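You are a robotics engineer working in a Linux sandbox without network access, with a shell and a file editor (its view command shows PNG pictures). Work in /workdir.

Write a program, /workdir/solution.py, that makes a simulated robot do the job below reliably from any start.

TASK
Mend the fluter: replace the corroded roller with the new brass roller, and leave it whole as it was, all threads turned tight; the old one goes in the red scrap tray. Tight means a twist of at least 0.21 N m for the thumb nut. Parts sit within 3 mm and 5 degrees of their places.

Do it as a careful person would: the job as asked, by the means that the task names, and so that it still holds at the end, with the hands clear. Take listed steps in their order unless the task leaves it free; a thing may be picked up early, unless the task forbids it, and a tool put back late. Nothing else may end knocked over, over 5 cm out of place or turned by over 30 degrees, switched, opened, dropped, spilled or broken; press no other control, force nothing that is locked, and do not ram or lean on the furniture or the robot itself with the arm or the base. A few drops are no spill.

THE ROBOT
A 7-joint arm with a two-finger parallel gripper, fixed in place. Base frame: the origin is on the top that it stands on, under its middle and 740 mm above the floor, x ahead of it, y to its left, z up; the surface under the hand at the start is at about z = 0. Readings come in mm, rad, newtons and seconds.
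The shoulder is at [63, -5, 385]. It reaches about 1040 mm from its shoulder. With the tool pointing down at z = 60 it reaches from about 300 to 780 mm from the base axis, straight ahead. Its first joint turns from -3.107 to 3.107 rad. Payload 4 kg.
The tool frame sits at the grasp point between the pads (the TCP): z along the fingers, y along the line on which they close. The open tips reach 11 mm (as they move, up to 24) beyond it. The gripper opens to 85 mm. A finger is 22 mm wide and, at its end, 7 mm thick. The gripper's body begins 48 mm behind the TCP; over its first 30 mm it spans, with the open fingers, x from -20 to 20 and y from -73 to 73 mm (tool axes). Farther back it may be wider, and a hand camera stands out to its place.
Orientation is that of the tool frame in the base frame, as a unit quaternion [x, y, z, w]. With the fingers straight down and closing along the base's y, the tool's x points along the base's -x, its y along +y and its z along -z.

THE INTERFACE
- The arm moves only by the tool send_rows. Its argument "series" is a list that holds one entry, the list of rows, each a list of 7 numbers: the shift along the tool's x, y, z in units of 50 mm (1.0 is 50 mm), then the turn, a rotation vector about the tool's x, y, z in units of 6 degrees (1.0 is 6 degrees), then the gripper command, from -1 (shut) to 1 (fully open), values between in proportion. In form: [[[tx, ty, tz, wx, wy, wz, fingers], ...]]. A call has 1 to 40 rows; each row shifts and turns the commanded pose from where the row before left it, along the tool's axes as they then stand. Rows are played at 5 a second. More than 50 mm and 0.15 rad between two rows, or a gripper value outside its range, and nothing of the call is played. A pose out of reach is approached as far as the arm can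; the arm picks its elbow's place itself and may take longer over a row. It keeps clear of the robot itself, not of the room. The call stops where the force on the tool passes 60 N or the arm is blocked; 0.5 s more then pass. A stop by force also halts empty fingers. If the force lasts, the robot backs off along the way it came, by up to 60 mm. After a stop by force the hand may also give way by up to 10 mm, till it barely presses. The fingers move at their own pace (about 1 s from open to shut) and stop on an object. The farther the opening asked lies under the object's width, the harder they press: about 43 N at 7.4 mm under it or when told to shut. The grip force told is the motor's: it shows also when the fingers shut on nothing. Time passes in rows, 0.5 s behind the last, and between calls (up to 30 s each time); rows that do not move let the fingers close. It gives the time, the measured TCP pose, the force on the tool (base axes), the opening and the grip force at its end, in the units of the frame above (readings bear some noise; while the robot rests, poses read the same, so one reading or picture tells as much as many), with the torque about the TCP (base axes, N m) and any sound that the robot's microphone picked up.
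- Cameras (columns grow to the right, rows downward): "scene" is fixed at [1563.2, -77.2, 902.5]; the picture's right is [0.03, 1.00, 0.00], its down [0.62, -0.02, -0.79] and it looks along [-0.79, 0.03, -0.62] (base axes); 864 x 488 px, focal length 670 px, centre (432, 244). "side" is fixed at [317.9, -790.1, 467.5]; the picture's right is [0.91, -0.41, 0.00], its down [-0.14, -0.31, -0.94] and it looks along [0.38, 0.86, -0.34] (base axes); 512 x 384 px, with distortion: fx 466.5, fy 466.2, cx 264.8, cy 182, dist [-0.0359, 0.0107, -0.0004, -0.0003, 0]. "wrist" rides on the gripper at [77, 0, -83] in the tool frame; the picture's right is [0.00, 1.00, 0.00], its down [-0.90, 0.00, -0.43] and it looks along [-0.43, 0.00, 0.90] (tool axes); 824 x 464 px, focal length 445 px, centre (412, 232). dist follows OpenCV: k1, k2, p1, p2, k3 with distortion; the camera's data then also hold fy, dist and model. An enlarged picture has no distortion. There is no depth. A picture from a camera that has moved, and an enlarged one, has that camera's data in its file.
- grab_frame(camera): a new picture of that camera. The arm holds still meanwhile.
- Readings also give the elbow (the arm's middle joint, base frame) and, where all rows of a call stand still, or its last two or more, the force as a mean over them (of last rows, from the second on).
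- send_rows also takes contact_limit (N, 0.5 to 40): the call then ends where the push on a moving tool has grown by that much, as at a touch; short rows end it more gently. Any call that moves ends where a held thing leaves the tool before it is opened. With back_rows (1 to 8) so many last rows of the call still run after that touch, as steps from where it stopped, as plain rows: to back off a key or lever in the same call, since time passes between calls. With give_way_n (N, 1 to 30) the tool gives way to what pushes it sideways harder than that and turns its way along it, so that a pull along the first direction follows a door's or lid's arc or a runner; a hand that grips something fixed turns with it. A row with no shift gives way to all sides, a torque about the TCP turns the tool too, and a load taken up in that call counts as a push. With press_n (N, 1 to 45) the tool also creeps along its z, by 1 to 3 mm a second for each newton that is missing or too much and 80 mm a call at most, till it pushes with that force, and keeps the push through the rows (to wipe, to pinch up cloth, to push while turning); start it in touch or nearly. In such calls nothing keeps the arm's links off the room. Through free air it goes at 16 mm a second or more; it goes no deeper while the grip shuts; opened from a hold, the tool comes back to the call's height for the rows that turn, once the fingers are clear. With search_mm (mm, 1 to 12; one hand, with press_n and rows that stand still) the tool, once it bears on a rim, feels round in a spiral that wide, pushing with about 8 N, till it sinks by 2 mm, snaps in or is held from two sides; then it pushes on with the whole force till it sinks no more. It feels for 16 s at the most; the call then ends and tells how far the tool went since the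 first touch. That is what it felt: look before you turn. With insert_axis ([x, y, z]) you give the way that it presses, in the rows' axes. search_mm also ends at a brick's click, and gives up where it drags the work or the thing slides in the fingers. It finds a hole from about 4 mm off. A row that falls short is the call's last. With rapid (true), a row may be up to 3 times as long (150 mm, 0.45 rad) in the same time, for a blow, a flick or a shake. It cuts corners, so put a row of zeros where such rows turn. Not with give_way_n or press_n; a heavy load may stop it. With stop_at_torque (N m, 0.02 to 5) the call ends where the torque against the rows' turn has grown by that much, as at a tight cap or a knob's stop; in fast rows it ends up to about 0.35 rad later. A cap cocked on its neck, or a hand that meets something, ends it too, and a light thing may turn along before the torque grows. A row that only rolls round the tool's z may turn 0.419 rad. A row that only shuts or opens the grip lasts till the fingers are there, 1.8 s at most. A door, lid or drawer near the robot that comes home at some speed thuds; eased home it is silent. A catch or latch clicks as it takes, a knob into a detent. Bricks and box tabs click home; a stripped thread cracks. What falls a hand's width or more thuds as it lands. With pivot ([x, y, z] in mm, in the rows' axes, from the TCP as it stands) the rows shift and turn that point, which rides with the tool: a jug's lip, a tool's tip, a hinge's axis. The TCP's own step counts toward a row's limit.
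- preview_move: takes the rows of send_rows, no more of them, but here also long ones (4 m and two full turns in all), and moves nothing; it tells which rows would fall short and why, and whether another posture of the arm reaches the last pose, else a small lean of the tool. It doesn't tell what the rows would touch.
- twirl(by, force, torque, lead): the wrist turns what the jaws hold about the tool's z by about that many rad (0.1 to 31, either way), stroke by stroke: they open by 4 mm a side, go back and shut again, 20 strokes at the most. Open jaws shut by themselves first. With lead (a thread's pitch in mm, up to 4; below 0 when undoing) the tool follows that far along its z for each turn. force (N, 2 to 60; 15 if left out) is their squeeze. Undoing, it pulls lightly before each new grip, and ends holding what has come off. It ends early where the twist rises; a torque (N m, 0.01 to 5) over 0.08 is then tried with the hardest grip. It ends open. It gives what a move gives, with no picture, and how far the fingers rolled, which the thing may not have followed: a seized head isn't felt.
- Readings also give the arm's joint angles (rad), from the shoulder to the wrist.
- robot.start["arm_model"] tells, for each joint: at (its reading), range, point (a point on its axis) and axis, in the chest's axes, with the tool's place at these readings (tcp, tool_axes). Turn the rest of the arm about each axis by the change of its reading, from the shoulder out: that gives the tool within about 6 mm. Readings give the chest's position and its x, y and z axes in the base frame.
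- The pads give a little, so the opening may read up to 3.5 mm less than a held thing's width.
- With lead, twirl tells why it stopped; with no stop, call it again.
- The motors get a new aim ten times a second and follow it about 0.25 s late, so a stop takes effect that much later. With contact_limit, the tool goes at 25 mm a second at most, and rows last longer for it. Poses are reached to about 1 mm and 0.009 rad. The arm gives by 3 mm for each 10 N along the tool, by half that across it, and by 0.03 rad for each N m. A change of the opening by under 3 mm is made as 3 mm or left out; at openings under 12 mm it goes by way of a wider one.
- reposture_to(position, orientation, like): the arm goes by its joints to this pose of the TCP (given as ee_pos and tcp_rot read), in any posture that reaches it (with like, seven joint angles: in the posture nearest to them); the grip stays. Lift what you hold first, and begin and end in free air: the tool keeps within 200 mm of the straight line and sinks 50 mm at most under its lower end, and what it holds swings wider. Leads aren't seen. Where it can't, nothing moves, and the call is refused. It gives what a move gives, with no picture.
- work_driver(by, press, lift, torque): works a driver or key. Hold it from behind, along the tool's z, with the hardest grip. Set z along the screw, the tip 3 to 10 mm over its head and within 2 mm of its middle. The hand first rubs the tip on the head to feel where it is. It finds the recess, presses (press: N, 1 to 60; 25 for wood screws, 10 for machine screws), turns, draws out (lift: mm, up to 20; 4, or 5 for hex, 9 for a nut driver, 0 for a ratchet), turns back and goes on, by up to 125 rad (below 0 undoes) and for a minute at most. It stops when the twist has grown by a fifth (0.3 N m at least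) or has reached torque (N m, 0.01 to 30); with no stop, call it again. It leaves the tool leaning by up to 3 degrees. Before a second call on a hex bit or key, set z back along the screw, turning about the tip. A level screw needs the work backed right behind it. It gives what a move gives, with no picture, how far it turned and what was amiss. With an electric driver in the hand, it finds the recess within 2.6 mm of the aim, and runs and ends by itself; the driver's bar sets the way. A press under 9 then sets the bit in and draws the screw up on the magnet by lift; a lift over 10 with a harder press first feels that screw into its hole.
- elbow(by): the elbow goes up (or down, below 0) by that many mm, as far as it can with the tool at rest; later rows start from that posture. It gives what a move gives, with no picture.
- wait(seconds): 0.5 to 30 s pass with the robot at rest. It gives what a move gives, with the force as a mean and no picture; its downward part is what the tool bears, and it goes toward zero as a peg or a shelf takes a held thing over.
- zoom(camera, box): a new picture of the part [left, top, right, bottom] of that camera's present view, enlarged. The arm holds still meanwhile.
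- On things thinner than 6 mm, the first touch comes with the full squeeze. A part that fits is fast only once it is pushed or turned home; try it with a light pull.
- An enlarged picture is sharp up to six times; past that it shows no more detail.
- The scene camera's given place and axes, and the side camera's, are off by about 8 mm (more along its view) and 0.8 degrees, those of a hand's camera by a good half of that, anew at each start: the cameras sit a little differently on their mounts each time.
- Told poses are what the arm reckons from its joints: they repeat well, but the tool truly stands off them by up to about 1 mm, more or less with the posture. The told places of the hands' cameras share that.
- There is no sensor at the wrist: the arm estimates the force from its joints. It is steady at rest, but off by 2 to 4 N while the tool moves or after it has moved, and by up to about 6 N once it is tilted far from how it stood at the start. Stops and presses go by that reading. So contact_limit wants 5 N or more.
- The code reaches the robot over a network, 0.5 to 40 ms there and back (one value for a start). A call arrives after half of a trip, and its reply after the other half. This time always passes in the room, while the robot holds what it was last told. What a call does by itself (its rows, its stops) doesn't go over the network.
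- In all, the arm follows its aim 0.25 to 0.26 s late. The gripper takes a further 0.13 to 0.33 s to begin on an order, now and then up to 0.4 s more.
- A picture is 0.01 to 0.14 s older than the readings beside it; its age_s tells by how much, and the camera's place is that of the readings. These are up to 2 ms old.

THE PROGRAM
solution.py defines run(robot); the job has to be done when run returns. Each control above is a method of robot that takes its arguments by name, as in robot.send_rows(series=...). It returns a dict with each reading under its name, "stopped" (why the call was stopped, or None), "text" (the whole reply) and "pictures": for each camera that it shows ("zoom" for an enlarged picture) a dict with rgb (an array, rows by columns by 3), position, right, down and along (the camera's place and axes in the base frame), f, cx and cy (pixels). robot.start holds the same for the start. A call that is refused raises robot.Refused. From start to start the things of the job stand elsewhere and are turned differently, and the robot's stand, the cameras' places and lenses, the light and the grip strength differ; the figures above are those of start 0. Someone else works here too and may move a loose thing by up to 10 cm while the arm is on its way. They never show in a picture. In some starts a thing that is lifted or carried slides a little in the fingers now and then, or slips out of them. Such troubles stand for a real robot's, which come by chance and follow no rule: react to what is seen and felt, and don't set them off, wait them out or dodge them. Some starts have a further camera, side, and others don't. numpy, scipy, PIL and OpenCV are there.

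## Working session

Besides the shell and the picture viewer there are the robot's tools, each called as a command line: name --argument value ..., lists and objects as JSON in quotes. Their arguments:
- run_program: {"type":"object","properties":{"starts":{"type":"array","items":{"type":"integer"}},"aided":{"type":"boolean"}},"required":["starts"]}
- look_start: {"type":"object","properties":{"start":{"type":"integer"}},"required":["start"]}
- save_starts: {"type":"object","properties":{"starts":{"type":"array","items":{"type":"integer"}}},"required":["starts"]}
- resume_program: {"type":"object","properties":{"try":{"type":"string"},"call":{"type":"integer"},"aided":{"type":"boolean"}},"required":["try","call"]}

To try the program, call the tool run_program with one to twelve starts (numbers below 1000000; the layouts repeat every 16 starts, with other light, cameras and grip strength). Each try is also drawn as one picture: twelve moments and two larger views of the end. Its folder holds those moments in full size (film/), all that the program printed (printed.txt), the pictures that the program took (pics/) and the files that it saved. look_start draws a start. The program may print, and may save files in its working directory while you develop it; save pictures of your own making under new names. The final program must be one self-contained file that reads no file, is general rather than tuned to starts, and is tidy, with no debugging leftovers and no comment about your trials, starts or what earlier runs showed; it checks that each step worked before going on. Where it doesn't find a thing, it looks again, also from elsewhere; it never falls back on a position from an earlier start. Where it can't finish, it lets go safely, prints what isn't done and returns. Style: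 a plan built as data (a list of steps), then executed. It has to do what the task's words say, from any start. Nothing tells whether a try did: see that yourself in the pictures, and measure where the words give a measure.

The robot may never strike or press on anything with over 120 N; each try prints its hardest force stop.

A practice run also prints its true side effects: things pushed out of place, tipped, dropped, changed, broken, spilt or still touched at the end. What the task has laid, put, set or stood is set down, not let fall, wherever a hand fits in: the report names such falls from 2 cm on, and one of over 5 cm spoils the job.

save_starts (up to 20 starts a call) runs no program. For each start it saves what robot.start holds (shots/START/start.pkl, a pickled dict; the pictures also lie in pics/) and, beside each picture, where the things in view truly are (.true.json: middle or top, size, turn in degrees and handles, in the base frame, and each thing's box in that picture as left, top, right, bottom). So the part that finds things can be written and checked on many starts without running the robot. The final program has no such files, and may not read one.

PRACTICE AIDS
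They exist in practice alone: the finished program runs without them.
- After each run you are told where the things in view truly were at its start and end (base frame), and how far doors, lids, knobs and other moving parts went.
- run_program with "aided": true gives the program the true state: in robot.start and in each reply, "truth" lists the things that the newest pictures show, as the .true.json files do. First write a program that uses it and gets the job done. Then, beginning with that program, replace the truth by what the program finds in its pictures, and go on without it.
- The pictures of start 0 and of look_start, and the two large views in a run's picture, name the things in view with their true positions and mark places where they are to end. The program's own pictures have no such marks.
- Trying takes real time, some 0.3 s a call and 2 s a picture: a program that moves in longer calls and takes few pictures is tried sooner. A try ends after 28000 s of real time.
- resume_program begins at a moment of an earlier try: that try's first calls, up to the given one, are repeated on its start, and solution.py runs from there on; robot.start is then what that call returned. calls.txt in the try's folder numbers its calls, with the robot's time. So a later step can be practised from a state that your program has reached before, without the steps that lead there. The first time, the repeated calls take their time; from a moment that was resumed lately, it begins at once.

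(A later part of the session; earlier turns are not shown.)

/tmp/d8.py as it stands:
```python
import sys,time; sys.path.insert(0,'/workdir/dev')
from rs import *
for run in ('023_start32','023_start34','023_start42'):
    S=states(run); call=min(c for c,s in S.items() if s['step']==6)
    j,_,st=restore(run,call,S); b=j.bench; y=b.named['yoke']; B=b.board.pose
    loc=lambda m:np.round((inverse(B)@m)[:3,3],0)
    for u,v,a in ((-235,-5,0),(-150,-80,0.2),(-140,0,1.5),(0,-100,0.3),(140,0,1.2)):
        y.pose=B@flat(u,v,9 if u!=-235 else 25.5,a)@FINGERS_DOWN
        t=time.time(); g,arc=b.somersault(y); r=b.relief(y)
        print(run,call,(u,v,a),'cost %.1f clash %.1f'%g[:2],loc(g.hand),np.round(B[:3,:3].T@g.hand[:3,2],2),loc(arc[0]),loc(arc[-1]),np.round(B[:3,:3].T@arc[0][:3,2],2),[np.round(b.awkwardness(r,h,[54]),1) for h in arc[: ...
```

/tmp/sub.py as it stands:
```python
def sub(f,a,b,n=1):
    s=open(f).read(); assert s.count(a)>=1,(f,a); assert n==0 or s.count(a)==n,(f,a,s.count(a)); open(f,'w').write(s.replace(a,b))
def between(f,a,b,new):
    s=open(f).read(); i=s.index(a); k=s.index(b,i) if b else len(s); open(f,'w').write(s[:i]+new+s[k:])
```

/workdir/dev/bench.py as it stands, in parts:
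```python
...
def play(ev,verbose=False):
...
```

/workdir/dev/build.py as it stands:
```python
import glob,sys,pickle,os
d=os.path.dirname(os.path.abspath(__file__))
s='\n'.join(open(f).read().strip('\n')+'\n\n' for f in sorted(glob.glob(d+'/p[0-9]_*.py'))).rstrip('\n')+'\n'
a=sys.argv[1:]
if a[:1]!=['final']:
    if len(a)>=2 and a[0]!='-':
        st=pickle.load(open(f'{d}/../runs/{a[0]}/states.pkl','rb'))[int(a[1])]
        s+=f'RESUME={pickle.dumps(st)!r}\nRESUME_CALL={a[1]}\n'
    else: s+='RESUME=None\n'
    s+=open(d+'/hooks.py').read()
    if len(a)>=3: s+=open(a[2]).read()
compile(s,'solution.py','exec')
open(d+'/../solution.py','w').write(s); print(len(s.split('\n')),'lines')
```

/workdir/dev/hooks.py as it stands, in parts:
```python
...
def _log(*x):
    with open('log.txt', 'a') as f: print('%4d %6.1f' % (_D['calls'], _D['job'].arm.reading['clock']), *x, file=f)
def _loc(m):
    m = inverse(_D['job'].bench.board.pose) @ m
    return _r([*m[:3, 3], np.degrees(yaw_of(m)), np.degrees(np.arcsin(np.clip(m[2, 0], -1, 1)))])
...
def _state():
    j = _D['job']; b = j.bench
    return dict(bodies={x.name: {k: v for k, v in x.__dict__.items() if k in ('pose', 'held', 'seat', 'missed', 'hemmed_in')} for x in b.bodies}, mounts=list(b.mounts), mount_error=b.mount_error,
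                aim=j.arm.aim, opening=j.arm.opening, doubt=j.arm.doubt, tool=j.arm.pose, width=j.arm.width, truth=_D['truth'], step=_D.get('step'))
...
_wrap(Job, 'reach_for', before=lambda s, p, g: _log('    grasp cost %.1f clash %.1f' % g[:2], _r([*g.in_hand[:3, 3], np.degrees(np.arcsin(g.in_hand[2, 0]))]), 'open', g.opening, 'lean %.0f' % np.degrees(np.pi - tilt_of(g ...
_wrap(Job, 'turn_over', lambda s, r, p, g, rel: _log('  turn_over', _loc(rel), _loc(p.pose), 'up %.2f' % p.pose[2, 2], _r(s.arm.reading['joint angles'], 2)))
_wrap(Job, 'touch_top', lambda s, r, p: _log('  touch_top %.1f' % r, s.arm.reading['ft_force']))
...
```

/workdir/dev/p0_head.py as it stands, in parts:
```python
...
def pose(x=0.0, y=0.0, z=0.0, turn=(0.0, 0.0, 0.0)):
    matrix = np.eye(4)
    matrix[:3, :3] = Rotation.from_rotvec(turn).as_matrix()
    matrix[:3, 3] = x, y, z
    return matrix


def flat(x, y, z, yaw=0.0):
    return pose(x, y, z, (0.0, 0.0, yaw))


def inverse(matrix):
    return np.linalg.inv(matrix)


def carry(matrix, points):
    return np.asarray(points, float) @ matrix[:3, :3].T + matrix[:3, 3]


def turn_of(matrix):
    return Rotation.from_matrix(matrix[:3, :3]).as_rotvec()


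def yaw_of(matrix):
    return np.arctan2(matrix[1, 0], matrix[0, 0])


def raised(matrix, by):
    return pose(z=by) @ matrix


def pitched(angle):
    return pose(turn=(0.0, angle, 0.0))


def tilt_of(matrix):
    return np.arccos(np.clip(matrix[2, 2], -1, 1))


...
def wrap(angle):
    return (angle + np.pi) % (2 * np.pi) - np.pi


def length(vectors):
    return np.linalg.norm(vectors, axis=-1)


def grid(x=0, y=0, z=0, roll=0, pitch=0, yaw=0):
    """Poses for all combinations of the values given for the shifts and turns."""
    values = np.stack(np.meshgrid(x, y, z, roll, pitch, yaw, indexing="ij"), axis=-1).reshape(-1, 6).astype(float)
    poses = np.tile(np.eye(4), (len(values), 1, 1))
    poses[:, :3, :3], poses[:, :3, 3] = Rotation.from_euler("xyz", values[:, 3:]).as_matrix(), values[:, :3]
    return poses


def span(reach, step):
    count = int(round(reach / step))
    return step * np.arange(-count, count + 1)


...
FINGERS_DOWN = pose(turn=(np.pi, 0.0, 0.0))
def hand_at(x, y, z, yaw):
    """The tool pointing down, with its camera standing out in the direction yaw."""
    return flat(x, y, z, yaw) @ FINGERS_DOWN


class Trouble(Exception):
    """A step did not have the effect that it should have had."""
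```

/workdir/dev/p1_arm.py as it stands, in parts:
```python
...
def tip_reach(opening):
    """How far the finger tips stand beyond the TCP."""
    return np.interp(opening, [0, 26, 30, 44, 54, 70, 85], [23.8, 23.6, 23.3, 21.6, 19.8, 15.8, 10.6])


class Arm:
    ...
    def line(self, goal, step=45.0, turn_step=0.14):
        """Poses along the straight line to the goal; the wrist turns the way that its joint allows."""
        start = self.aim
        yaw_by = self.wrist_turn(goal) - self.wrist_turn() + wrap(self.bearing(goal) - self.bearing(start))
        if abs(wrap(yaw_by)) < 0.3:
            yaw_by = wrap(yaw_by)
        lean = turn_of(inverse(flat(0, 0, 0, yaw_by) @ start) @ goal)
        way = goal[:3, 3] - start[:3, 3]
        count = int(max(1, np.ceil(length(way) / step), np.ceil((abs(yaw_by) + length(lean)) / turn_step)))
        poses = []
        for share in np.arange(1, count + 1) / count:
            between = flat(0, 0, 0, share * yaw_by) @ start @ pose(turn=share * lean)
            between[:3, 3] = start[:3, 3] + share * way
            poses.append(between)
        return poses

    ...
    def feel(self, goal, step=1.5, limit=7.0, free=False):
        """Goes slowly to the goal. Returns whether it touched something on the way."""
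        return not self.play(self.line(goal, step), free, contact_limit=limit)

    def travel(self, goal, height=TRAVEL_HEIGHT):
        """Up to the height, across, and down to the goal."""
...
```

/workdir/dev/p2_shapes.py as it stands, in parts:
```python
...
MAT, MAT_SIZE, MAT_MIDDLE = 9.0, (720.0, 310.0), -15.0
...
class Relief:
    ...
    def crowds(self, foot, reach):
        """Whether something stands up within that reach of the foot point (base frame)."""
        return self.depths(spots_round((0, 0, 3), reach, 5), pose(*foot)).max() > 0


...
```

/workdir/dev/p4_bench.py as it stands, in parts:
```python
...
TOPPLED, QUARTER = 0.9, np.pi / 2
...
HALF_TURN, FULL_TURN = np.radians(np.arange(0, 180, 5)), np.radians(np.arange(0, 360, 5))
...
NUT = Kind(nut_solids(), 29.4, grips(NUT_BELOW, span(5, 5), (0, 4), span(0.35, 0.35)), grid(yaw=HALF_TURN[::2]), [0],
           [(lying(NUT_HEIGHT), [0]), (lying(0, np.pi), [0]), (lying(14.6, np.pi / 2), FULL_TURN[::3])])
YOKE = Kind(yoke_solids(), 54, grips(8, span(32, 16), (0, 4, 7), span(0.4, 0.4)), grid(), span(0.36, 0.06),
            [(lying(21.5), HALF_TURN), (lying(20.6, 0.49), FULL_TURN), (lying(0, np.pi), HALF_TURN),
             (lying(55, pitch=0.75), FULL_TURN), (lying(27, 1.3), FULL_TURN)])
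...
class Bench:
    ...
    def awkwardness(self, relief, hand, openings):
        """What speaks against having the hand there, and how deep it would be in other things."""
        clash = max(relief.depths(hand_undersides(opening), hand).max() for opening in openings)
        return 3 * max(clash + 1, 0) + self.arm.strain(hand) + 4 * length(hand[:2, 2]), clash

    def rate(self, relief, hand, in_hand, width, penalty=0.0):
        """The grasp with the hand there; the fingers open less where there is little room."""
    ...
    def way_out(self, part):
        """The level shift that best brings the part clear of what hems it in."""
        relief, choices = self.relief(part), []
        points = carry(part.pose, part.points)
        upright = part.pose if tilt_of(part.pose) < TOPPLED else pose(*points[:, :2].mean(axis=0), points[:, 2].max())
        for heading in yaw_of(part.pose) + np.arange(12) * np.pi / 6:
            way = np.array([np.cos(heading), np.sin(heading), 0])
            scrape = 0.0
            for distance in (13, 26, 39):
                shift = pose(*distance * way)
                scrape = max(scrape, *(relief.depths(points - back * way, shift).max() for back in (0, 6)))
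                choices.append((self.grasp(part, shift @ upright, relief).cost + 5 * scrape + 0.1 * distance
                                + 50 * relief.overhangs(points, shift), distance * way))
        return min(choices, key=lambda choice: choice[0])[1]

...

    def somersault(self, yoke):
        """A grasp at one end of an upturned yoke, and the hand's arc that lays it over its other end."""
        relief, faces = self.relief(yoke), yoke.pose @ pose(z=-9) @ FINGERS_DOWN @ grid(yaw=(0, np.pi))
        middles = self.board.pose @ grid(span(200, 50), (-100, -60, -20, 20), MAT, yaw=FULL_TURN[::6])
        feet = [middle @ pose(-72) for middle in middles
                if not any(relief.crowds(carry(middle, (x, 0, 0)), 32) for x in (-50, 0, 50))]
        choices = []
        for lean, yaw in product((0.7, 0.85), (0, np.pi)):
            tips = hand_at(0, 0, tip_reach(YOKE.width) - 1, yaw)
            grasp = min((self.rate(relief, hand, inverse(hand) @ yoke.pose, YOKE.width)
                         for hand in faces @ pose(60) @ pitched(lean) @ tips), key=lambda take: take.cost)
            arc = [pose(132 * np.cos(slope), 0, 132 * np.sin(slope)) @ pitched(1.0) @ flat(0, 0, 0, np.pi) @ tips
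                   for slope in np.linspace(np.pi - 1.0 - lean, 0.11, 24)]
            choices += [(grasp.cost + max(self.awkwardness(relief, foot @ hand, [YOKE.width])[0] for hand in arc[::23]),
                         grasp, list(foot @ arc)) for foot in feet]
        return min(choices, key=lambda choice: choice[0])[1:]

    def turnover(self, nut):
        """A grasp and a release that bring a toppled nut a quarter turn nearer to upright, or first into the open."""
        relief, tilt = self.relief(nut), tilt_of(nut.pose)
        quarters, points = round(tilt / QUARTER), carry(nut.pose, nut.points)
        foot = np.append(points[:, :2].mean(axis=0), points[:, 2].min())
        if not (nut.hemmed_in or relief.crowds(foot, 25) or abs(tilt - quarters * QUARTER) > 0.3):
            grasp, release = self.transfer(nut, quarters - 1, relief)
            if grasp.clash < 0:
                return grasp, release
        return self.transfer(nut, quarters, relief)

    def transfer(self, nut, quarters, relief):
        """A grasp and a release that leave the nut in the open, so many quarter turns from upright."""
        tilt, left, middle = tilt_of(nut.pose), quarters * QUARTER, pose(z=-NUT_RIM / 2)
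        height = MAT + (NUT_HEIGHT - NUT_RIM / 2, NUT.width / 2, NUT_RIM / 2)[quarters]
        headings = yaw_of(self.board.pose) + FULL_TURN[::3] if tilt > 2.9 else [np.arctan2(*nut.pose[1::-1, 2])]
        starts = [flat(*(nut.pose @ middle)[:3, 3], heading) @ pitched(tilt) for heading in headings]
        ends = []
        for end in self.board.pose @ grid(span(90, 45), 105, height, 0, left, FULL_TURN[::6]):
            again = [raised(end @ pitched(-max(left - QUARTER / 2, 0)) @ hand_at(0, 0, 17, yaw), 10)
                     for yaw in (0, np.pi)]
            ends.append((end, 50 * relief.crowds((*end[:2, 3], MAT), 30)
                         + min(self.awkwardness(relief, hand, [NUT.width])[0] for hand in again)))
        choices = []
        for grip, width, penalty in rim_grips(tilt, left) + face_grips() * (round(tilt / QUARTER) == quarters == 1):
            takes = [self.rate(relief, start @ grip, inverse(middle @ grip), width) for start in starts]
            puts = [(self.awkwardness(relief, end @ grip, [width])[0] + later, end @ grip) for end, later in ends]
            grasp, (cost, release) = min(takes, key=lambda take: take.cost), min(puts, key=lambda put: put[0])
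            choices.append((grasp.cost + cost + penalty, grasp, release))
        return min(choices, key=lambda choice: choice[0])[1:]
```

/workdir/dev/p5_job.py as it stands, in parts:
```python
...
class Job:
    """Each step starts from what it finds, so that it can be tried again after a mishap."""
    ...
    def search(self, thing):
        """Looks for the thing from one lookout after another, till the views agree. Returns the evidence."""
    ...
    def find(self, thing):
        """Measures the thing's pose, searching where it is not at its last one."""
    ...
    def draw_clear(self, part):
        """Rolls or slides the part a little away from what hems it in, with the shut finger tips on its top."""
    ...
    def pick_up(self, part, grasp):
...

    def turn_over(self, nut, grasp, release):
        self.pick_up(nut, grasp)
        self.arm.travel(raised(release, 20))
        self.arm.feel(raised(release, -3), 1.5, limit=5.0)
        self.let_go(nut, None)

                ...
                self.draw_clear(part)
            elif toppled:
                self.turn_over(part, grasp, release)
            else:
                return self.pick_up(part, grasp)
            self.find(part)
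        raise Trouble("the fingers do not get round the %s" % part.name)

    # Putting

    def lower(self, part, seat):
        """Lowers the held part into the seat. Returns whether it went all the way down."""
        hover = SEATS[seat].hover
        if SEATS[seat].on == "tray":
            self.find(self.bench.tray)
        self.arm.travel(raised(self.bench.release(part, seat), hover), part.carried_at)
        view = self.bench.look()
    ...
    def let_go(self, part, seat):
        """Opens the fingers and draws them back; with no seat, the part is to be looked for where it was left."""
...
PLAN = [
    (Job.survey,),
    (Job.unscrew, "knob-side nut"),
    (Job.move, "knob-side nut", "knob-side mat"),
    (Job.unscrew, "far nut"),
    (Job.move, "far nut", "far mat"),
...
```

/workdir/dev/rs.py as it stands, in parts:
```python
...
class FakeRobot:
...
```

```bash
cd /workdir; cat > /tmp/e3.py <<'EOF'
import sys; sys.path.insert(0,'/tmp')
from sub import *
f4,f5='/workdir/dev/p4_bench.py','/workdir/dev/p5_job.py'
between(f4,'''    def somersault(self, yoke):''','''    def turnover(self, nut):''','''    def somersault(self, yoke):
        """A grasp near one end of an upturned yoke, and the hand's arc that lays it over its other end."""
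        relief, faces = self.relief(yoke), yoke.pose @ pose(z=-9) @ FINGERS_DOWN @ grid(yaw=(0, np.pi))
        middles = self.board.pose @ grid(span(210, 35), (-90, -50, -10, 30), MAT, yaw=FULL_TURN[::6])
        feet = [middle @ pose(-72) for middle in middles
                if not any(relief.crowds(carry(middle, (x, 0, 0)), 30) for x in (-50, 0, 50))]
        choices = []
        for radius, lean, yaw in product((95, 112, 129), (0.5, 0.75), (0, np.pi)):
            tips = hand_at(0, 0, tip_reach(YOKE.width) - 7 + 8 * lean, yaw)
            grasp = min((self.rate(relief, hand, inverse(hand) @ yoke.pose, YOKE.width, -5 * lean)
                         for hand in faces @ pose(radius - 72) @ pitched(lean) @ tips), key=lambda take: take.cost)
            arc = [pose(radius * np.cos(slope), 0, radius * np.sin(slope)) @ pitched(1.0) @ flat(0, 0, 0, np.pi) @ tips
                   for slope in np.linspace(np.pi - 1.0 - lean, 14 / radius, 24)]
            choices += [(grasp.cost + max(self.awkwardness(relief, foot @ hand, [YOKE.width])[0] for hand in arc[::23]),
                         grasp, list(foot @ arc)) for foot in feet]
        return min(choices, key=lambda choice: choice[0])[1:]

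''')
sub(f4,"pose(*points[:, :2].mean(axis=0), points[:, 2].max())","\\\n            flat(*points[:, :2].mean(axis=0), points[:, 2].max(), yaw_of(part.pose))")
between(f5,'''    def turn_over(self, nut, grasp, release):''','''    # Putting''','''    def turn_over(self, part, grasp, path):
        """Sets the part down at the path's start; along the rest of it, the part swivels between the pads."""
        self.pick_up(part, grasp)
        self.arm.travel(raised(path[0], 20), path[0][2, 3] + 110)
        self.arm.feel(raised(path[0], -5), 1.5, limit=5.0)
        sunk = path[0][2, 3] - self.arm.aim[2, 3]
        self.arm.play([raised(hand, -(sunk + 2) * (1 - k / len(path))) for k, hand in enumerate(path[1:])],
                      False, contact_limit=30.0)
        self.let_go(part, None)

    def take(self, part):
        """Picks the part up; one that has fallen badly is first drawn clear or turned upright."""
        draws = 0
        for _ in range(8):
            if part.kind is NUT and tilt_of(part.pose) > TOPPLED:
                grasp, path = self.bench.turnover(part)
            elif part.kind is YOKE and tilt_of(part.pose) > np.pi - TOPPLED:
                grasp, path = self.bench.somersault(part)
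            else:
                grasp, path = self.grasp(part), None
            if part.seat is None and (grasp.clash > 0.5 or part.hemmed_in and not path) and draws < 3:
                draws += 1
                self.draw_clear(part)
            elif path:
                self.turn_over(part, grasp, path)
            else:
                return self.pick_up(part, grasp)
            self.find(part)
        raise Trouble("the fingers do not get round the %s" % part.name)

''')
sub(f4,"choices.append((grasp.cost + cost + penalty, grasp, release))","choices.append((grasp.cost + cost + penalty, grasp, [release]))")
EOF
python3 /tmp/e3.py; python3 /tmp/d8.py | cut -c1-220
```

```text
023_start32 131 (-235, -5, 0) cost -0.9 clash -15.1 [-288.   -5.   48.] [ 0.68 -0.   -0.73] [-246.  -90.  129.] [-155.  -90.   33.] [-0.84  0.   -0.54] [array([   4.1, -101.3]), array([ 4.1, -5. ])] 0.4s
023_start32 131 (-150, -80, 0.2) cost -0.8 clash -1.5 [-202.  -90.   32.] [ 0.67  0.14 -0.73] [-246.  -90.  129.] [-155.  -90.   33.] [-0.84  0.   -0.54] [array([   4.1, -101.3]), array([ 4.1, -5. ])] 0.4s
023_start32 131 (-140, 0, 1.5) cost -0.5 clash -1.6 [-143.  -48.   33.] [ 0.03  0.48 -0.88] [-276.  -90.  130.] [-157.  -90.   32.] [-0.84  0.   -0.54] [array([   4.1, -101.7]), array([ 4.1, -3.9])] 0.4s
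023_start32 131 (0, -100, 0.3) cost -0.8 clash -1.5 [ -50. -116.   32.] [ 0.65  0.2  -0.73] [-246.  -90.  129.] [-155.  -90.   33.] [-0.84  0.   -0.54] [array([   4.1, -101.3]), array([ 4.1, -5. ])] 0.4s
023_start32 131 (140, 0, 1.2) cost -0.3 clash -1.6 [157.  45.  33.] [-0.17 -0.45 -0.88] [-276.  -90.  130.] [-157.  -90.   32.] [-0.84  0.   -0.54] [array([   4.1, -101.7]), array([ 4.1, -3.9])] 0.3s
023_start34 132 (-235, -5, 0) cost -0.9 clash -1.5 [-271.   -5.   48.] [ 0.68 -0.   -0.73] [-249.  -90.  113.] [-172.  -90.   33.] [-0.84  0.   -0.54] [array([  4.1, -84.5]), array([ 4.1, -5. ])] 0.5s
023_start34 132 (-150, -80, 0.2) cost -0.9 clash -1.5 [-185.  -87.   32.] [ 0.67  0.14 -0.73] [-249.  -90.  113.] [-172.  -90.   33.] [-0.84  0.   -0.54] [array([  4.1, -84.5]), array([ 4.1, -5. ])] 0.5s
023_start34 132 (-140, 0, 1.5) cost -0.5 clash -1.6 [-143.  -48.   33.] [ 0.03  0.48 -0.88] [ -48. -123.  130.] [-151.  -63.   32.] [ 0.73 -0.42 -0.54] [array([   3.7, -101.7]), array([ 4.4, -3.9])] 0.5s
023_start34 132 (0, -100, 0.3) cost -0.8 clash -1.5 [ -34. -111.   32.] [ 0.65  0.2  -0.73] [-249.  -90.  113.] [-172.  -90.   33.] [-0.84  0.   -0.54] [array([  4.1, -84.5]), array([ 4.1, -5. ])] 0.5s
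023_start34 132 (140, 0, 1.2) cost -0.3 clash -1.6 [157.  45.  33.] [-0.17 -0.45 -0.88] [ -48. -123.  130.] [-151.  -63.   32.] [ 0.73 -0.42 -0.54] [array([   3.7, -101.7]), array([ 4.4, -3.9])] 0.5s
023_start42 140 (-235, -5, 0) cost -0.1 clash -1.6 [-204.   -5.   49.] [-0.48 -0.   -0.88] [-275.  -90.  113.] [-174.  -90.   32.] [-0.84  0.   -0.54] [array([  8.1, -84.7]), array([ 6.6, -3.9])] 0.3s
023_start42 140 (-150, -80, 0.2) cost -0.0 clash -1.6 [-120.  -74.   33.] [-0.47 -0.1  -0.88] [-275.  -90.  113.] [-174.  -90.   32.] [-0.84  0.   -0.54] [array([  8.1, -84.7]), array([ 6.6, -3.9])] 0.3s
023_start42 140 (-140, 0, 1.5) cost 14.5 clash 3.2 [-138.   31.   33.] [-0.03 -0.48 -0.88] [-275.  -90.  113.] [-174.  -90.   32.] [-0.84  0.   -0.54] [array([  8.1, -84.7]), array([ 6.6, -3.9])] 0.3s
023_start42 140 (0, -100, 0.3) cost 40.9 clash 11.9 [ 30. -91.  33.] [-0.46 -0.14 -0.88] [-275.  -90.  113.] [-174.  -90.   32.] [-0.84  0.   -0.54] [array([  8.1, -84.7]), array([ 6.6, -3.9])] 0.3s
023_start42 140 (140, 0, 1.2) cost 9.4 clash -1.6 [157.  45.  33.] [-0.17 -0.45 -0.88] [-276.  -90.  130.] [-157.  -90.   32.] [-0.84  0.   -0.54] [array([   8.3, -101.7]), array([ 6.6, -3.9])] 0.4s
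```

```bash
cd /workdir; python3 - <<'EOF'
import sys; sys.path.insert(0,'/tmp')
from sub import *
sub('/workdir/dev/p5_job.py',"path[0][2, 3] + 110","path[0][2, 3] + 130")
sub('/workdir/dev/hooks.py',"_log('  turn_over', _loc(rel),","_log('  turn_over', _loc(rel[-1]), _loc(s.arm.pose),")
sub('/workdir/dev/hooks.py',"if k in ('pose', 'held', 'seat', 'missed', 'hemmed_in')","if k in ('pose', 'held', 'seat', 'missed', 'hemmed_in', 'width')")
EOF
cat > dev/x_yoke.py <<'EOF'

def _upturn(job):
    y = job.bench.named['yoke']; job.find(y)
    y.pose = y.pose @ pose(z=-9) @ FINGERS_DOWN
    job.turn_over(y, *job.bench.somersault(y))
    _log('UPTURNED')
PLAN[6:] = [(_upturn,), (Job.move, 'yoke', 'bars'), (Job.withdraw,)]
ATTEMPTS = 3
EOF
python3 dev/build.py 023_start32 131 dev/x_yoke.py
```

```text
1888 lines
```

resume_program --try "023_start32" --call 131 --aided true

```text
start 32: the program ran to its end; ended at 460 s after 73 calls; force stops 0; side effects: none; picture: runs/028_start32/film.png
truly, at the start (base frame, mm): new brass roller middle [722.0, 49.0, 33.0], turned 45.0 degrees; top roller middle [565.0, -99.0, 72.0], turned 45.0 degrees; green yoke middle [559.0, -106.0, 88.0], turned 45.0 degrees; thumb nut middle [508.0, -133.0, 106.0], turned 45.0 degrees; thumb nut middle [610.0, -79.0, 106.0], turned 45.0 degrees; corroded roller middle [558.0, -106.0, 46.0], turned 45.0 degrees; red scrap tray top [792.0, -21.0, 13.0], turned 45.0 degrees; fluter frame middle [559.0, -106.0, 60.0], turned 45.0 degrees; fluter work board middle [569.0, -117.0, 20.0], turned 45.0 degrees; fluter leaflet middle [353.0, 88.0, 133.0], turned 40.0 degrees
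truly, at the end (base frame, mm): new brass roller middle [723.0, 50.0, 33.0], turned 45.0 degrees; top roller middle [566.0, -99.0, 72.0], turned 45.0 degrees; green yoke middle [397.0, -277.0, 23.0], turned 45.0 degrees; thumb nut middle [454.0, -63.0, 16.0], turned 42.0 degrees; thumb nut middle [519.0, 1.0, 16.0], turned 28.0 degrees; corroded roller middle [559.0, -105.0, 46.0], turned 45.0 degrees; red scrap tray top [793.0, -20.0, 13.0], turned 45.0 degrees; fluter frame middle [560.0, -104.0, 60.0], turned 45.0 degrees; fluter work board middle [571.0, -115.0, 20.0], turned 45.0 degrees; red scrap tray middle [793.0, -20.0, 22.0], turned 45.0 degrees; fluter leaflet middle [353.0, 88.0, 133.0], turned 40.0 degrees
The fluter is mended, and the corroded roller lies in the scrap tray.
```

```bash
cd /workdir; cut -c1-200 runs/028_start32/log.txt
```

```text
 131  289.3 STEP 6 _upturn [-1.1, 0.9, -0.6, 1.9, 0.8, 0.7, 0.8]
 132  290.2     feel False [-235.9, -5.4, 102.4, 0.1, 0.0] goal z 102.6 [1.6, -0.7, 0.1]
 134  290.9   inspect yoke 0.97 [-235.4, -6.4, 34.8, 0.2, -0.0] ERR [0.6, -1.6, 1.0] yaw 0.2 tilt 0 | F [-0.7, -0.6, 0.0, 0.0] ERR [-0.9, -1.2, 0.0] yaw 0.1 
 134  290.9     grasp cost -0.9 clash -15.4 [-23.1, 0.0, 52.7, 43.0] open 68 lean 43
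 137  302.9     feel False [-312.4, -6.2, 73.3, -179.7, -42.7] goal z 74.2 [1.3, -0.2, 1.2]
 138  305.3     feel False [-288.6, -6.3, 47.8, -179.5, -42.7] goal z 48.6 [0.4, -1.6, 3.2]
 139  307.3     grip 54.1 39.1 [-288.6, -6.3, 47.8, -179.7, -42.5]
 144  320.8     feel False [-247.0, -89.0, 149.0, 179.9, 57.3] goal z 149.4 [2.5, -0.3, -1.4]
 145  324.8     feel True [-247.5, -89.1, 130.2, 179.7, 57.4] goal z 124.4 [2.7, -1.6, -0.8]
 149  334.1   turn_over [-155.1, -90.0, 33.1, 180.0, 57.3] [-136.2, -90.1, 49.0, -179.1, 57.1] [-189.2, -89.3, -14.8, -178.4, -79.6] up 0.18 [-0.0, 1.48, 0.34, 0.84, 0.42, 1.49, -2.37]
 149  334.1 UPTURNED
 149  334.1 STEP 7 move yoke bars [-0.0, 1.5, 0.3, 0.8, 0.4, 1.5, -2.4]
 157  344.3   spot yoke 2 0.99 [-219.8, -90.0, 9.6, 179.6, 0.0] up -1.00 ERR [0.0, -1.1, 0.4] yaw -0.4 tilt 180
 160  359.1   inspect yoke 0.93 [-219.7, -89.8, 9.5, 179.7, 0.4] ERR [0.2, -0.9, 0.2] yaw -0.2 tilt 180 | F [-0.5, -0.6, 0.0, 0.0] ERR [-1.4, -2.0, 0.0] yaw 0.1 
 160  359.1     grasp cost -0.9 clash -2.2 [-23.1, -0.0, 52.7, -43.0] open 68 lean 43
 162  368.6     feel False [-295.8, -90.2, 57.9, -180.0, -42.4] goal z 58.4 [2.3, 1.5, 2.2]
 163  370.9     feel False [-272.5, -89.5, 32.1, 180.0, -42.6] goal z 32.6 [-0.4, -0.4, 0.3]
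 164  372.9     grip 54.1 39.1 [-272.5, -89.4, 32.1, 179.9, -42.6]
 169  386.6     feel False [-246.3, -90.0, 148.3, -179.7, 57.2] goal z 149.4 [4.3, -1.4, -3.0]
 170  390.4     feel True [-246.5, -90.0, 129.5, -179.7, 57.2] goal z 124.4 [2.9, -3.3, -2.8]
 174  399.7   turn_over [-155.1, -90.0, 33.1, 180.0, 57.3] [-135.2, -90.6, 48.6, -179.1, 57.1] [-186.9, -90.2, -14.3, 0.6, 79.8] up 0.18 [-0.03, 1.48, 0.27, 0.83, 0.49, 1.52, -2.4]
 182  409.9   spot yoke 2 0.88 [-218.2, -90.4, 30.9, -0.2, -0.0] up 1.00 ERR [-0.5, -0.8, 0.1] yaw -0.1 tilt 0
 184  428.3     feel False [-218.8, -91.0, 99.0, -0.0, -0.2] goal z 98.9 [2.2, 1.3, 2.4]
 186  429.1   inspect yoke 0.96 [-217.8, -90.9, 31.1, -0.1, -0.0] ERR [-0.1, -1.3, 0.3] yaw -0.1 tilt 0 | F [-0.5, -0.6, 0.0, 0.0] ERR [-2.8, -2.0, 0.0] yaw 0.1 
 186  429.1     grasp cost 0.4 clash -10.3 [0.0, -0.0, 8.0, -0.0] open 68 lean 0
 187  430.9     feel False [-218.0, -90.5, 74.3, -0.0, -0.2] goal z 74.1 [0.3, -0.4, -0.4]
 188  433.2     feel False [-218.5, -90.8, 39.2, -0.0, -0.2] goal z 39.1 [1.1, -1.6, 3.5]
 189  434.9     grip 54.1 39.7 [-218.3, -90.7, 39.1, -0.0, -0.2]
 193  444.3     feel False [-234.9, -4.9, 67.5, -0.0, 0.1] goal z 67.5 [2.8, -1.3, -1.0]
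 195  445.0   held yoke 0.99 [0.3, 0.3, 8.0, -0.0] ERR [-0.2, -0.4, 0.2] yaw -0.0 tilt 0
 196  446.1     feel False [-235.4, -4.8, 62.4, -0.0, 0.1] goal z 62.5 [1.2, -0.6, -1.3]
 197  449.8     feel True [-235.6, -5.0, 43.2, -0.0, 0.1] goal z 38.5 [0.6, -0.7, -0.3]
 197  449.8   lower yoke bars True | F [-0.5, -0.6, 0.0, 0.0] ERR [-2.8, -2.0, 0.0] yaw 0.1 
 200  454.1     feel False [-235.5, -5.4, 102.6, -0.0, 0.1] goal z 102.5 [-2.1, -1.6, -0.8]
 202  454.8   inspect yoke 0.95 [-235.0, -6.0, 34.6, -0.2, -0.0] ERR [0.3, -0.5, 0.9] yaw -0.1 tilt 0 | F [-0.5, -0.6, 0.0, 0.0] ERR [-2.8, -2.0, 0.0] yaw 0.1 
 202  454.8 STEP 8 withdraw [-1.1, 0.9, -0.7, 1.9, 0.9, 0.7, 0.7]
 204  460.5 END [-1.46, 0.57, -1.04, 0.82, -0.57, 0.6, -2.42] [0.02, 1.5, 0.39, 1.88, 1.02, 1.75, 1.0]
```

View /workdir/runs/028_start32/film.png

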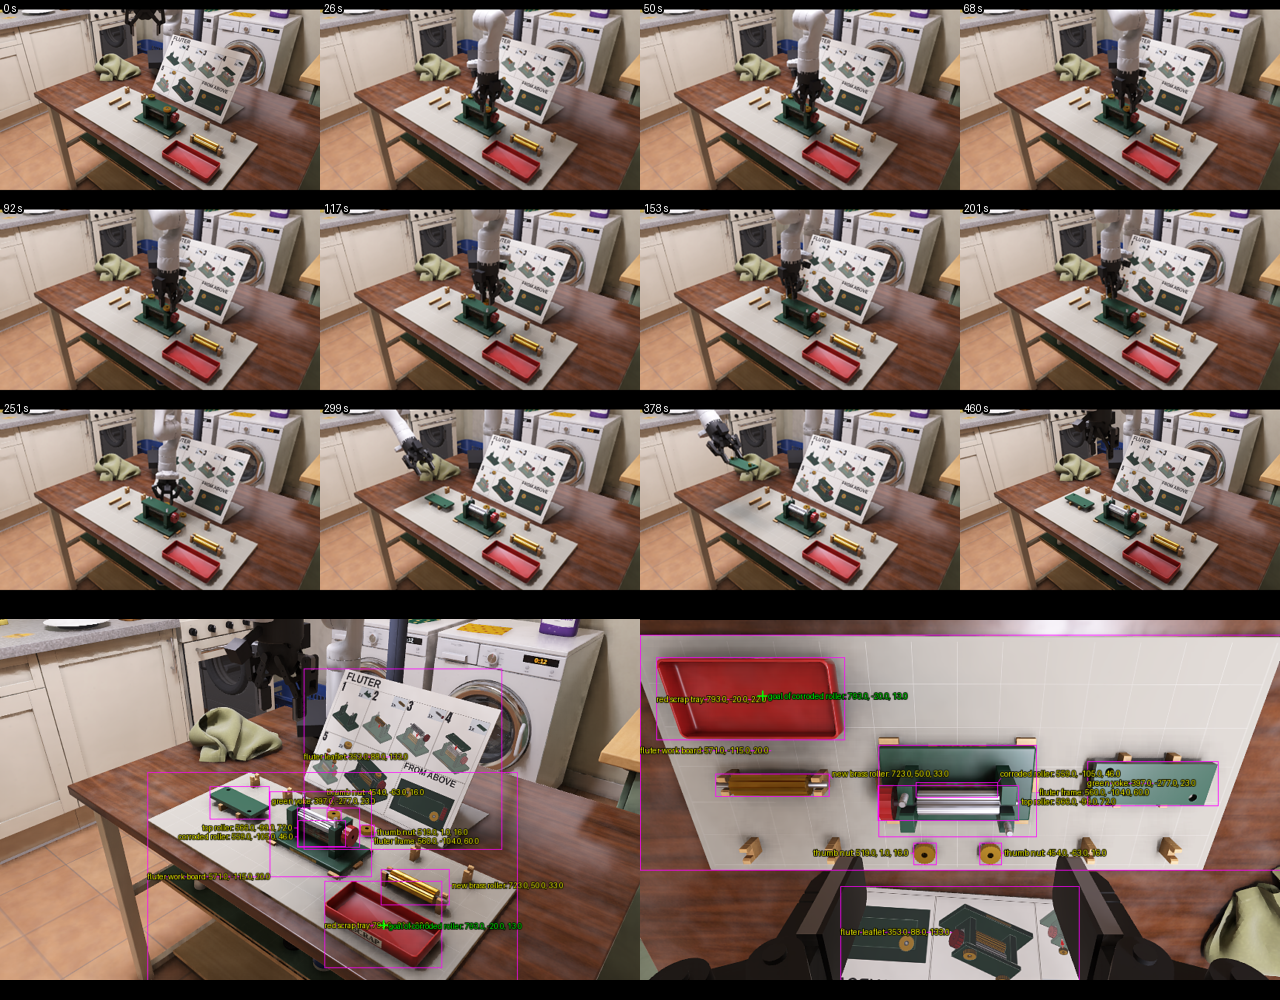

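```bash
cd /workdir; python3 - <<'EOF'
import re,glob,ast
import numpy as np
for f in sorted(glob.glob('runs/02[0-27]*/log.txt')):
    F=[];E=[];L=[]
    for l in open(f):
        m=re.search(r'\| F (\[[^\]]*\]) ERR (\[[^\]]*\])',l)
        if m:
            F.append(ast.literal_eval(m[1]));E.append(ast.literal_eval(m[2])); L.append('lower' in l and ('stud' in l or 'bearings' in l or 'top of' in l))
    if not F: continue
    F=np.array(F);E=np.array(E);L=np.array(L)
    T=F[:,:2]-E[:,:2]
    print(f[5:-8],'F max',np.abs(F[:,:2]).max(0),'true drift',np.round(T[-1]-T[0],1),'ERR max',np.abs(E[:,:2]).max(0),'at lower',np.abs(E[L][:,:2]).max(0) if L.any() else '')
EOF
```

```text
020_start0 F max [0.4 0.5] true drift [-0.1  0.1] ERR max [0.5 0.6] at lower [0.1 0.4]
020_start1 F max [1.2 1. ] true drift [ 1. -0.] ERR max [0.6 0.9] at lower [0.5 0.9]
020_start10 F max [0.6 0.9] true drift [ 0.1 -1.3] ERR max [0.9 1.5] at lower [0.3 1.1]
020_start14 F max [0.7 0.8] true drift [0. 0.] ERR max [0.6 0.5] at lower 
020_start15 F max [0.5 0.6] true drift [0.  0.1] ERR max [0.7 0.4] at lower [0.6 0.3]
020_start20 F max [1.  0.8] true drift [ 0.  -0.1] ERR max [0.5 2.1] at lower [0.4 1.1]
020_start3 F max [0.3 1.2] true drift [-0.7 -0.7] ERR max [0.6 1.5] at lower 
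020_start9 F max [0.8 2.1] true drift [-0.7 -2.1] ERR max [0.5 1.6] at lower [0.4 0.6]
021_start14 F max [0.3 0.6] true drift [-0.6  0.7] ERR max [0.7 0.6] at lower 
021_start17 F max [0.5 0.7] true drift [0.  0.1] ERR max [0.6 1.5] at lower [0.2 1.5]
021_start18 F max [0.6 0.9] true drift [-0.1  0. ] ERR max [0.9 0.5] at lower [0.7 0.3]
021_start23 F max [0.9 0.5] true drift [-0.7  0.7] ERR max [1. 1.] at lower [0.8 0.6]
021_start24 F max [0.7 1.7] true drift [-0.  0.] ERR max [1.2 1.2] at lower [1.2 1.2]
021_start26 F max [0.5 1. ] true drift [-0.7 -0.8] ERR max [0.7 2.7] at lower [0.7 2.7]
021_start3 F max [0.8 1.1] true drift [-0.6 -0.6] ERR max [0.7 1.8] at lower [0.4 1.3]
021_start9 F max [0.6 1.1] true drift [0.1 0. ] ERR max [0.9 1.3] at lower [0.8 0.5]
022_start0 F max [0.5 0.7] true drift [0.  0.1] ERR max [0.5 0.6] at lower [0.5 0.3]
022_start10 F max [0.6 1. ] true drift [ 0.1 -1.5] ERR max [1.  1.5] at lower [1.  0.9]
022_start12 F max [0.5 0.8] true drift [-0.7  0.7] ERR max [0.7 0.8] at lower [0.6 0.3]
022_start14 F max [1.8 0.9] true drift [0. 0.] ERR max [0.8 0.6] at lower [0.7 0.4]
022_start18 F max [0.6 0.4] true drift [-0.1 -0. ] ERR max [1.  0.8] at lower 
022_start23 F max [0.7 0.7] true drift [-0.8  0.7] ERR max [1.5 0.9] at lower [1.1 0.6]
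022_start3 F max [1.3 1.5] true drift [-0.  -1.4] ERR max [1.5 1.7] at lower [0.7 1.5]
022_start5 F max [0.5 0.7] true drift [0. 0.] ERR max [1.  0.8] at lower [0.9 0.8]
027_start1 F max [1.1 0.8] true drift [ 1.  -0.1] ERR max [1.  0.8] at lower [1.  0.8]
027_start10 F max [0.4 1. ] true drift [ 0.8 -0.7] ERR max [0.8 1.2] at lower [0.5 1.2]
027_start16 F max [0.8 0.6] true drift [-0.7  0.7] ERR max [1.5 1.1] at lower [1.1 1. ]
027_start19 F max [1.3 0.8] true drift [-0.6 -0.7] ERR max [1.7 1.2] at lower [1.6 0.8]
027_start25 F max [0.7 1. ] true drift [ 0.  -0.1] ERR max [1.3 0.9] at lower [1.2 0.9]
027_start28 F max [0.6 1.1] true drift [0. 0.] ERR max [0.9 1.4] at lower [0.9 1.3]
027_start30 F max [0.8 1.4] true drift [ 0.  -0.1] ERR max [0.6 0.7] at lower [0.3 0.6]
027_start4 F max [1.2 1.1] true drift [ 1.  -0.9] ERR max [1.6 1.9] at lower [1.6 0.7]
027_start6 F max [0.8 0.5] true drift [0. 0.] ERR max [0.8 0.5] at lower [0.6 0.3]
027_start7 F max [1. 1.] true drift [0.  1.5] ERR max [0.7 1. ] at lower [0.6 0.9]
```

```bash
cd /workdir; python3 dev/build.py 023_start42 140 dev/x_yoke.py
```

```text
1888 lines
```

resume_program --try "023_start42" --call 140 --aided true

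```text
start 42: the program ran to its end; ended at 458 s after 61 calls; force stops 0; side effects: none; picture: runs/029_start42/film.png
truly, at the start (base frame, mm): new brass roller middle [446.0, 156.0, 33.0], turned 135.0 degrees; top roller middle [594.0, -1.0, 72.0], turned 135.0 degrees; green yoke middle [601.0, -7.0, 88.0], turned 135.0 degrees; thumb nut middle [628.0, -58.0, 106.0], turned 135.0 degrees; thumb nut middle [574.0, 44.0, 106.0], turned 135.0 degrees; corroded roller middle [601.0, -7.0, 46.0], turned 135.0 degrees; red scrap tray top [522.0, 210.0, 13.0], turned 121.0 degrees; red scrap tray middle [522.0, 210.0, 22.0], turned 121.0 degrees; fluter frame middle [601.0, -7.0, 60.0], turned 135.0 degrees; fluter work board middle [612.0, 4.0, 20.0], turned 135.0 degrees
truly, at the end (base frame, mm): new brass roller middle [446.0, 156.0, 33.0], turned 135.0 degrees; top roller middle [594.0, -1.0, 72.0], turned 135.0 degrees; green yoke middle [768.0, -194.0, 28.0], turned 90.0 degrees; thumb nut middle [561.0, -113.0, 16.0], turned 37.0 degrees; thumb nut middle [494.0, -49.0, 16.0], turned 110.0 degrees; corroded roller middle [601.0, -7.0, 46.0], turned 135.0 degrees; red scrap tray top [522.0, 209.0, 13.0], turned 121.0 degrees; fluter frame middle [601.0, -7.0, 60.0], turned 135.0 degrees; fluter work board middle [612.0, 4.0, 20.0], turned 135.0 degrees; fluter leaflet middle [479.0, -261.0, 133.0], turned 137.0 degrees; green shorts middle [813.0, -562.0, 29.0], its own corners (two of the hem, then the upper outer ends) [[853.0, -535.0, 1.0], [771.0, -460.0, 1.0], [675.0, -528.0, 5.0], [756.0, -643.0, 3.0]], the middle of its top edge [739.0, -523.0, 1.0], 19% lying open
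Stopped: the arm does not get to where it should. Not done:
  _upturn 
  move yoke: bars
  withdraw
```

```bash
cd /workdir; cut -c1-200 runs/029_start42/log.txt
```

```text
 140  314.6 STEP 6 _upturn [-0.3, 1.4, -0.2, 0.4, 0.2, 1.4, -0.6]
 142  315.5   inspect yoke 0.93 [-235.1, -5.1, 34.8, 0.1, 0.0] ERR [-1.8, -0.4, 1.1] yaw 0.1 tilt 0 | F [-0.5, 0.4, 0.0, -0.0] ERR [-1.4, -1.1, 0.0] yaw 0.1 
 142  315.5     grasp cost -0.1 clash -1.9 [-15.9, -0.0, 35.7, -28.6] open 68 lean 29
 144  317.2    REACH ['out of reach, approached as far as the arm can: row 5 (row 5: joint 4 at its end (1 is at the shoulder); short by 1.0 mm and 0.122 rad)']
 145  319.0    REACH ['out of reach, approached as far as the arm can: row 2 (row 2: joint 4 at its end (1 is at the shoulder); short by 2.0 mm and 0.122 rad)']
 145  320.4 !! TROUBLE in reach_for the arm does not get to where it should [-206.5, -1.3, 164.6, -146.9, -4.4] 68.0
 155  329.4   spot yoke 2 0.85 [-234.3, -5.2, 34.6, 0.0, -0.0] up 1.00 ERR [-1.0, -0.5, 0.8] yaw 0.1 tilt 0
 157  347.1     feel False [-218.9, -5.0, 105.7, -179.7, -0.3] goal z 106.6 [-0.2, 1.0, 0.2]
 159  347.8   inspect yoke 0.87 [-234.5, -5.5, 34.7, 0.1, -0.0] ERR [-1.3, -0.9, 1.0] yaw 0.1 tilt 0 | F [-0.5, 0.4, 0.0, -0.0] ERR [-1.4, -1.1, 0.0] yaw 0.1 
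 159  347.8     grasp cost 7.9 clash -1.8 [-15.9, -0.0, 35.7, -28.6] open 68 lean 29
 161  349.4    REACH ['out of reach, approached as far as the arm can: row 5 (row 5: joint 4 at its end (1 is at the shoulder); short by 2.0 mm and 0.122 rad)']
 162  351.6    REACH ['out of reach, approached as far as the arm can: row 2 (row 2: joint 4 at its end (1 is at the shoulder); short by 2.0 mm and 0.122 rad)']
 162  353.2 !! TROUBLE in reach_for the arm does not get to where it should [-206.8, -1.3, 164.6, -146.8, -4.4] 68.0
 172  362.4   spot yoke 2 0.75 [-234.3, -5.3, 34.5, 0.0, -0.0] up 1.00 ERR [-1.1, -0.6, 0.8] yaw 0.1 tilt 0
 175  377.1   spot yoke 3 0.74 [-234.3, -4.7, 32.9, 0.2, -1.1] up 1.00 ERR [-1.3, 0.4, -0.8] yaw 0.3 tilt 0
 178  394.4   spot yoke 4 0.72 [-234.3, -4.9, 33.3, 0.2, -1.0] up 1.00 ERR [-1.2, 0.0, -0.4] yaw 0.3 tilt 0
 180  415.6     feel False [-206.6, -6.5, 97.0, -178.8, 24.0] goal z 95.5 [0.1, 0.2, -0.9]
 182  416.4   inspect yoke 0.55 [-233.0, -5.7, 33.3, 0.5, -1.0] ERR [0.0, -0.8, -0.4] yaw 0.6 tilt 0 | F [-0.5, 0.4, 0.0, -0.0] ERR [-1.4, -1.1, 0.0] yaw 0.1 
 182  416.4     grasp cost 21.7 clash 0.9 [-15.9, 0.0, 35.7, -28.6] open 68 lean 30
 185  428.9     feel False [-184.4, -5.9, 78.5, 1.4, -29.4] goal z 77.9 [0.1, 0.3, 0.8]
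 186  431.2     feel False [-202.4, -5.1, 47.8, 1.3, -29.4] goal z 47.5 [0.0, 0.6, 0.3]
 187  433.2     grip 54.4 37.2 [-201.4, -8.7, 49.7, 1.1, -29.7]
 191  438.4    REACH ['out of reach, approached as far as the arm can: row 9 (row 9: joint 4 at its end (1 is at the shoulder); short by 4.0 mm and 0.052 rad)']
 192  441.7    REACH ['out of reach, approached as far as the arm can: row 1 (row 1: joint 4 at its end (1 is at the shoulder); short by 4.0 mm and 0.052 rad)']
 192  442.8 !! TROUBLE in turn_over the arm does not get to where it should [-215.1, -22.0, 242.0, -44.8, -7.7] 54.4
 192  442.8 !! FAILED the arm does not get to where it should
 192  442.8 STEP 7 recover [-0.1, 1.3, -0.2, 0.0, 0.3, 1.8, 1.7]
 193  443.5 !! TROUBLE in lower the hand would have to lean too far [-214.9, -22.2, 241.8, -44.8, -7.7] 54.4
 196  451.9     feel True [-230.3, 0.2, 58.9, -44.8, -8.1] goal z -0.7 [1.5, -1.2, 0.9]
 201  458.3 END [-0.32, 0.85, -0.35, 0.03, -0.13, 0.48, -0.74] [0.06, 1.44, 0.32, 1.36, 0.93, 1.75, 2.5]
```

```bash
cd /workdir; cat > /tmp/e4.py <<'EOF'
import sys; sys.path.insert(0,'/tmp')
from sub import *
f0,f1='/workdir/dev/p0_head.py','/workdir/dev/p1_arm.py'
sub(f0,'''class Trouble(Exception):''','''def lean_of(hand):
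    """The turn about a level axis that takes the tool from pointing down to where it points."""
    return np.cross((0, 0, -1), hand[:3, 2]) / np.sinc(1 - tilt_of(hand) / np.pi)


class Trouble(Exception):''')
between(f1,'''        lean = turn_of(inverse(flat(0, 0, 0, yaw_by) @ start) @ goal)''','''            between[:3, 3] = start[:3, 3] + share * way''','''        plumb, lean_by = pose(turn=-lean_of(start)) @ start, lean_of(goal) - lean_of(start)
        yaw_by += wrap(yaw_of(pose(turn=-lean_of(goal)) @ goal) - yaw_of(plumb) - yaw_by)
        way = goal[:3, 3] - start[:3, 3]
        count = int(max(1, np.ceil(length(way) / step), np.ceil((abs(yaw_by) + length(lean_by)) / turn_step)))
        poses = []
        for share in np.arange(1, count + 1) / count:
            between = pose(turn=lean_of(start) + share * lean_by) @ flat(0, 0, 0, share * yaw_by) @ plumb
''')
EOF
python3 /tmp/e4.py; sed -n '/def line/,/return poses/p' dev/p1_arm.py
cat > /tmp/d9.py <<'EOF'
import sys,time; sys.path.insert(0,'/workdir/dev')
from rs import *
j=Job(FakeRobot()); a=j.arm; rng=np.random.default_rng(0); worst=0; wt=0
for _ in range(500):
    def rp(): return pose(*rng.uniform((300,-300,50),(700,300,300)),(*rng.uniform(-.72,.72,2),0))@hand_at(0,0,0,rng.uniform(-3,3))
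    a.aim=rp(); g=rp(); L=a.line(g); worst=max(worst,np.abs(L[-1]-g).max()); P=[a.aim]+L
    wt=max(wt,max(length(turn_of(inverse(x)@y)) for x,y in zip(P,P[1:])))
print(worst,wt,lean_of(hand_at(0,0,0,1)))
EOF
python3 /tmp/d9.py;  python3 dev/build.py 023_start42 140 dev/x_yoke.py
```

```text
    def line(self, goal, step=45.0, turn_step=0.14):
        """Poses along the straight line to the goal; the wrist turns the way that its joint allows."""
        start = self.aim
        yaw_by = self.wrist_turn(goal) - self.wrist_turn() + wrap(self.bearing(goal) - self.bearing(start))
        if abs(wrap(yaw_by)) < 0.3:
            yaw_by = wrap(yaw_by)
        plumb, lean_by = pose(turn=-lean_of(start)) @ start, lean_of(goal) - lean_of(start)
        yaw_by += wrap(yaw_of(pose(turn=-lean_of(goal)) @ goal) - yaw_of(plumb) - yaw_by)
        way = goal[:3, 3] - start[:3, 3]
        count = int(max(1, np.ceil(length(way) / step), np.ceil((abs(yaw_by) + length(lean_by)) / turn_step)))
        poses = []
        for share in np.arange(1, count + 1) / count:
            between = pose(turn=lean_of(start) + share * lean_by) @ flat(0, 0, 0, share * yaw_by) @ plumb
            between[:3, 3] = start[:3, 3] + share * way
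            poses.append(between)
        return poses
5.684341886080802e-14 0.13477170798601248 [-0. -0. -0.]
1894 lines
```

resume_program --try "023_start42" --call 140 --aided true

```text
start 42: the program ran to its end; ended at 414 s after 44 calls; force stops 0; side effects: none; picture: runs/030_start42/film.png
truly, at the start (base frame, mm): new brass roller middle [446.0, 156.0, 33.0], turned 135.0 degrees; top roller middle [594.0, -1.0, 72.0], turned 135.0 degrees; green yoke middle [601.0, -7.0, 88.0], turned 135.0 degrees; thumb nut middle [628.0, -58.0, 106.0], turned 135.0 degrees; thumb nut middle [574.0, 44.0, 106.0], turned 135.0 degrees; corroded roller middle [601.0, -7.0, 46.0], turned 135.0 degrees; red scrap tray top [522.0, 210.0, 13.0], turned 121.0 degrees; red scrap tray middle [522.0, 210.0, 22.0], turned 121.0 degrees; fluter frame middle [601.0, -7.0, 60.0], turned 135.0 degrees; fluter work board middle [612.0, 4.0, 20.0], turned 135.0 degrees
truly, at the end (base frame, mm): new brass roller middle [446.0, 156.0, 33.0], turned 135.0 degrees; top roller middle [594.0, -1.0, 72.0], turned 135.0 degrees; green yoke middle [834.0, -122.0, 20.0], turned 146.0 degrees; thumb nut middle [561.0, -113.0, 16.0], turned 37.0 degrees; thumb nut middle [494.0, -49.0, 16.0], turned 110.0 degrees; corroded roller middle [601.0, -7.0, 46.0], turned 135.0 degrees; red scrap tray top [522.0, 209.0, 13.0], turned 121.0 degrees; fluter frame middle [601.0, -7.0, 60.0], turned 135.0 degrees; fluter work board middle [612.0, 4.0, 20.0], turned 135.0 degrees; fluter leaflet middle [479.0, -261.0, 133.0], turned 137.0 degrees; red scrap tray middle [522.0, 209.0, 22.0], turned 121.0 degrees
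Stopped: the hand cannot get at the yoke. Not done:
  _upturn 
  move yoke: bars
  withdraw
```

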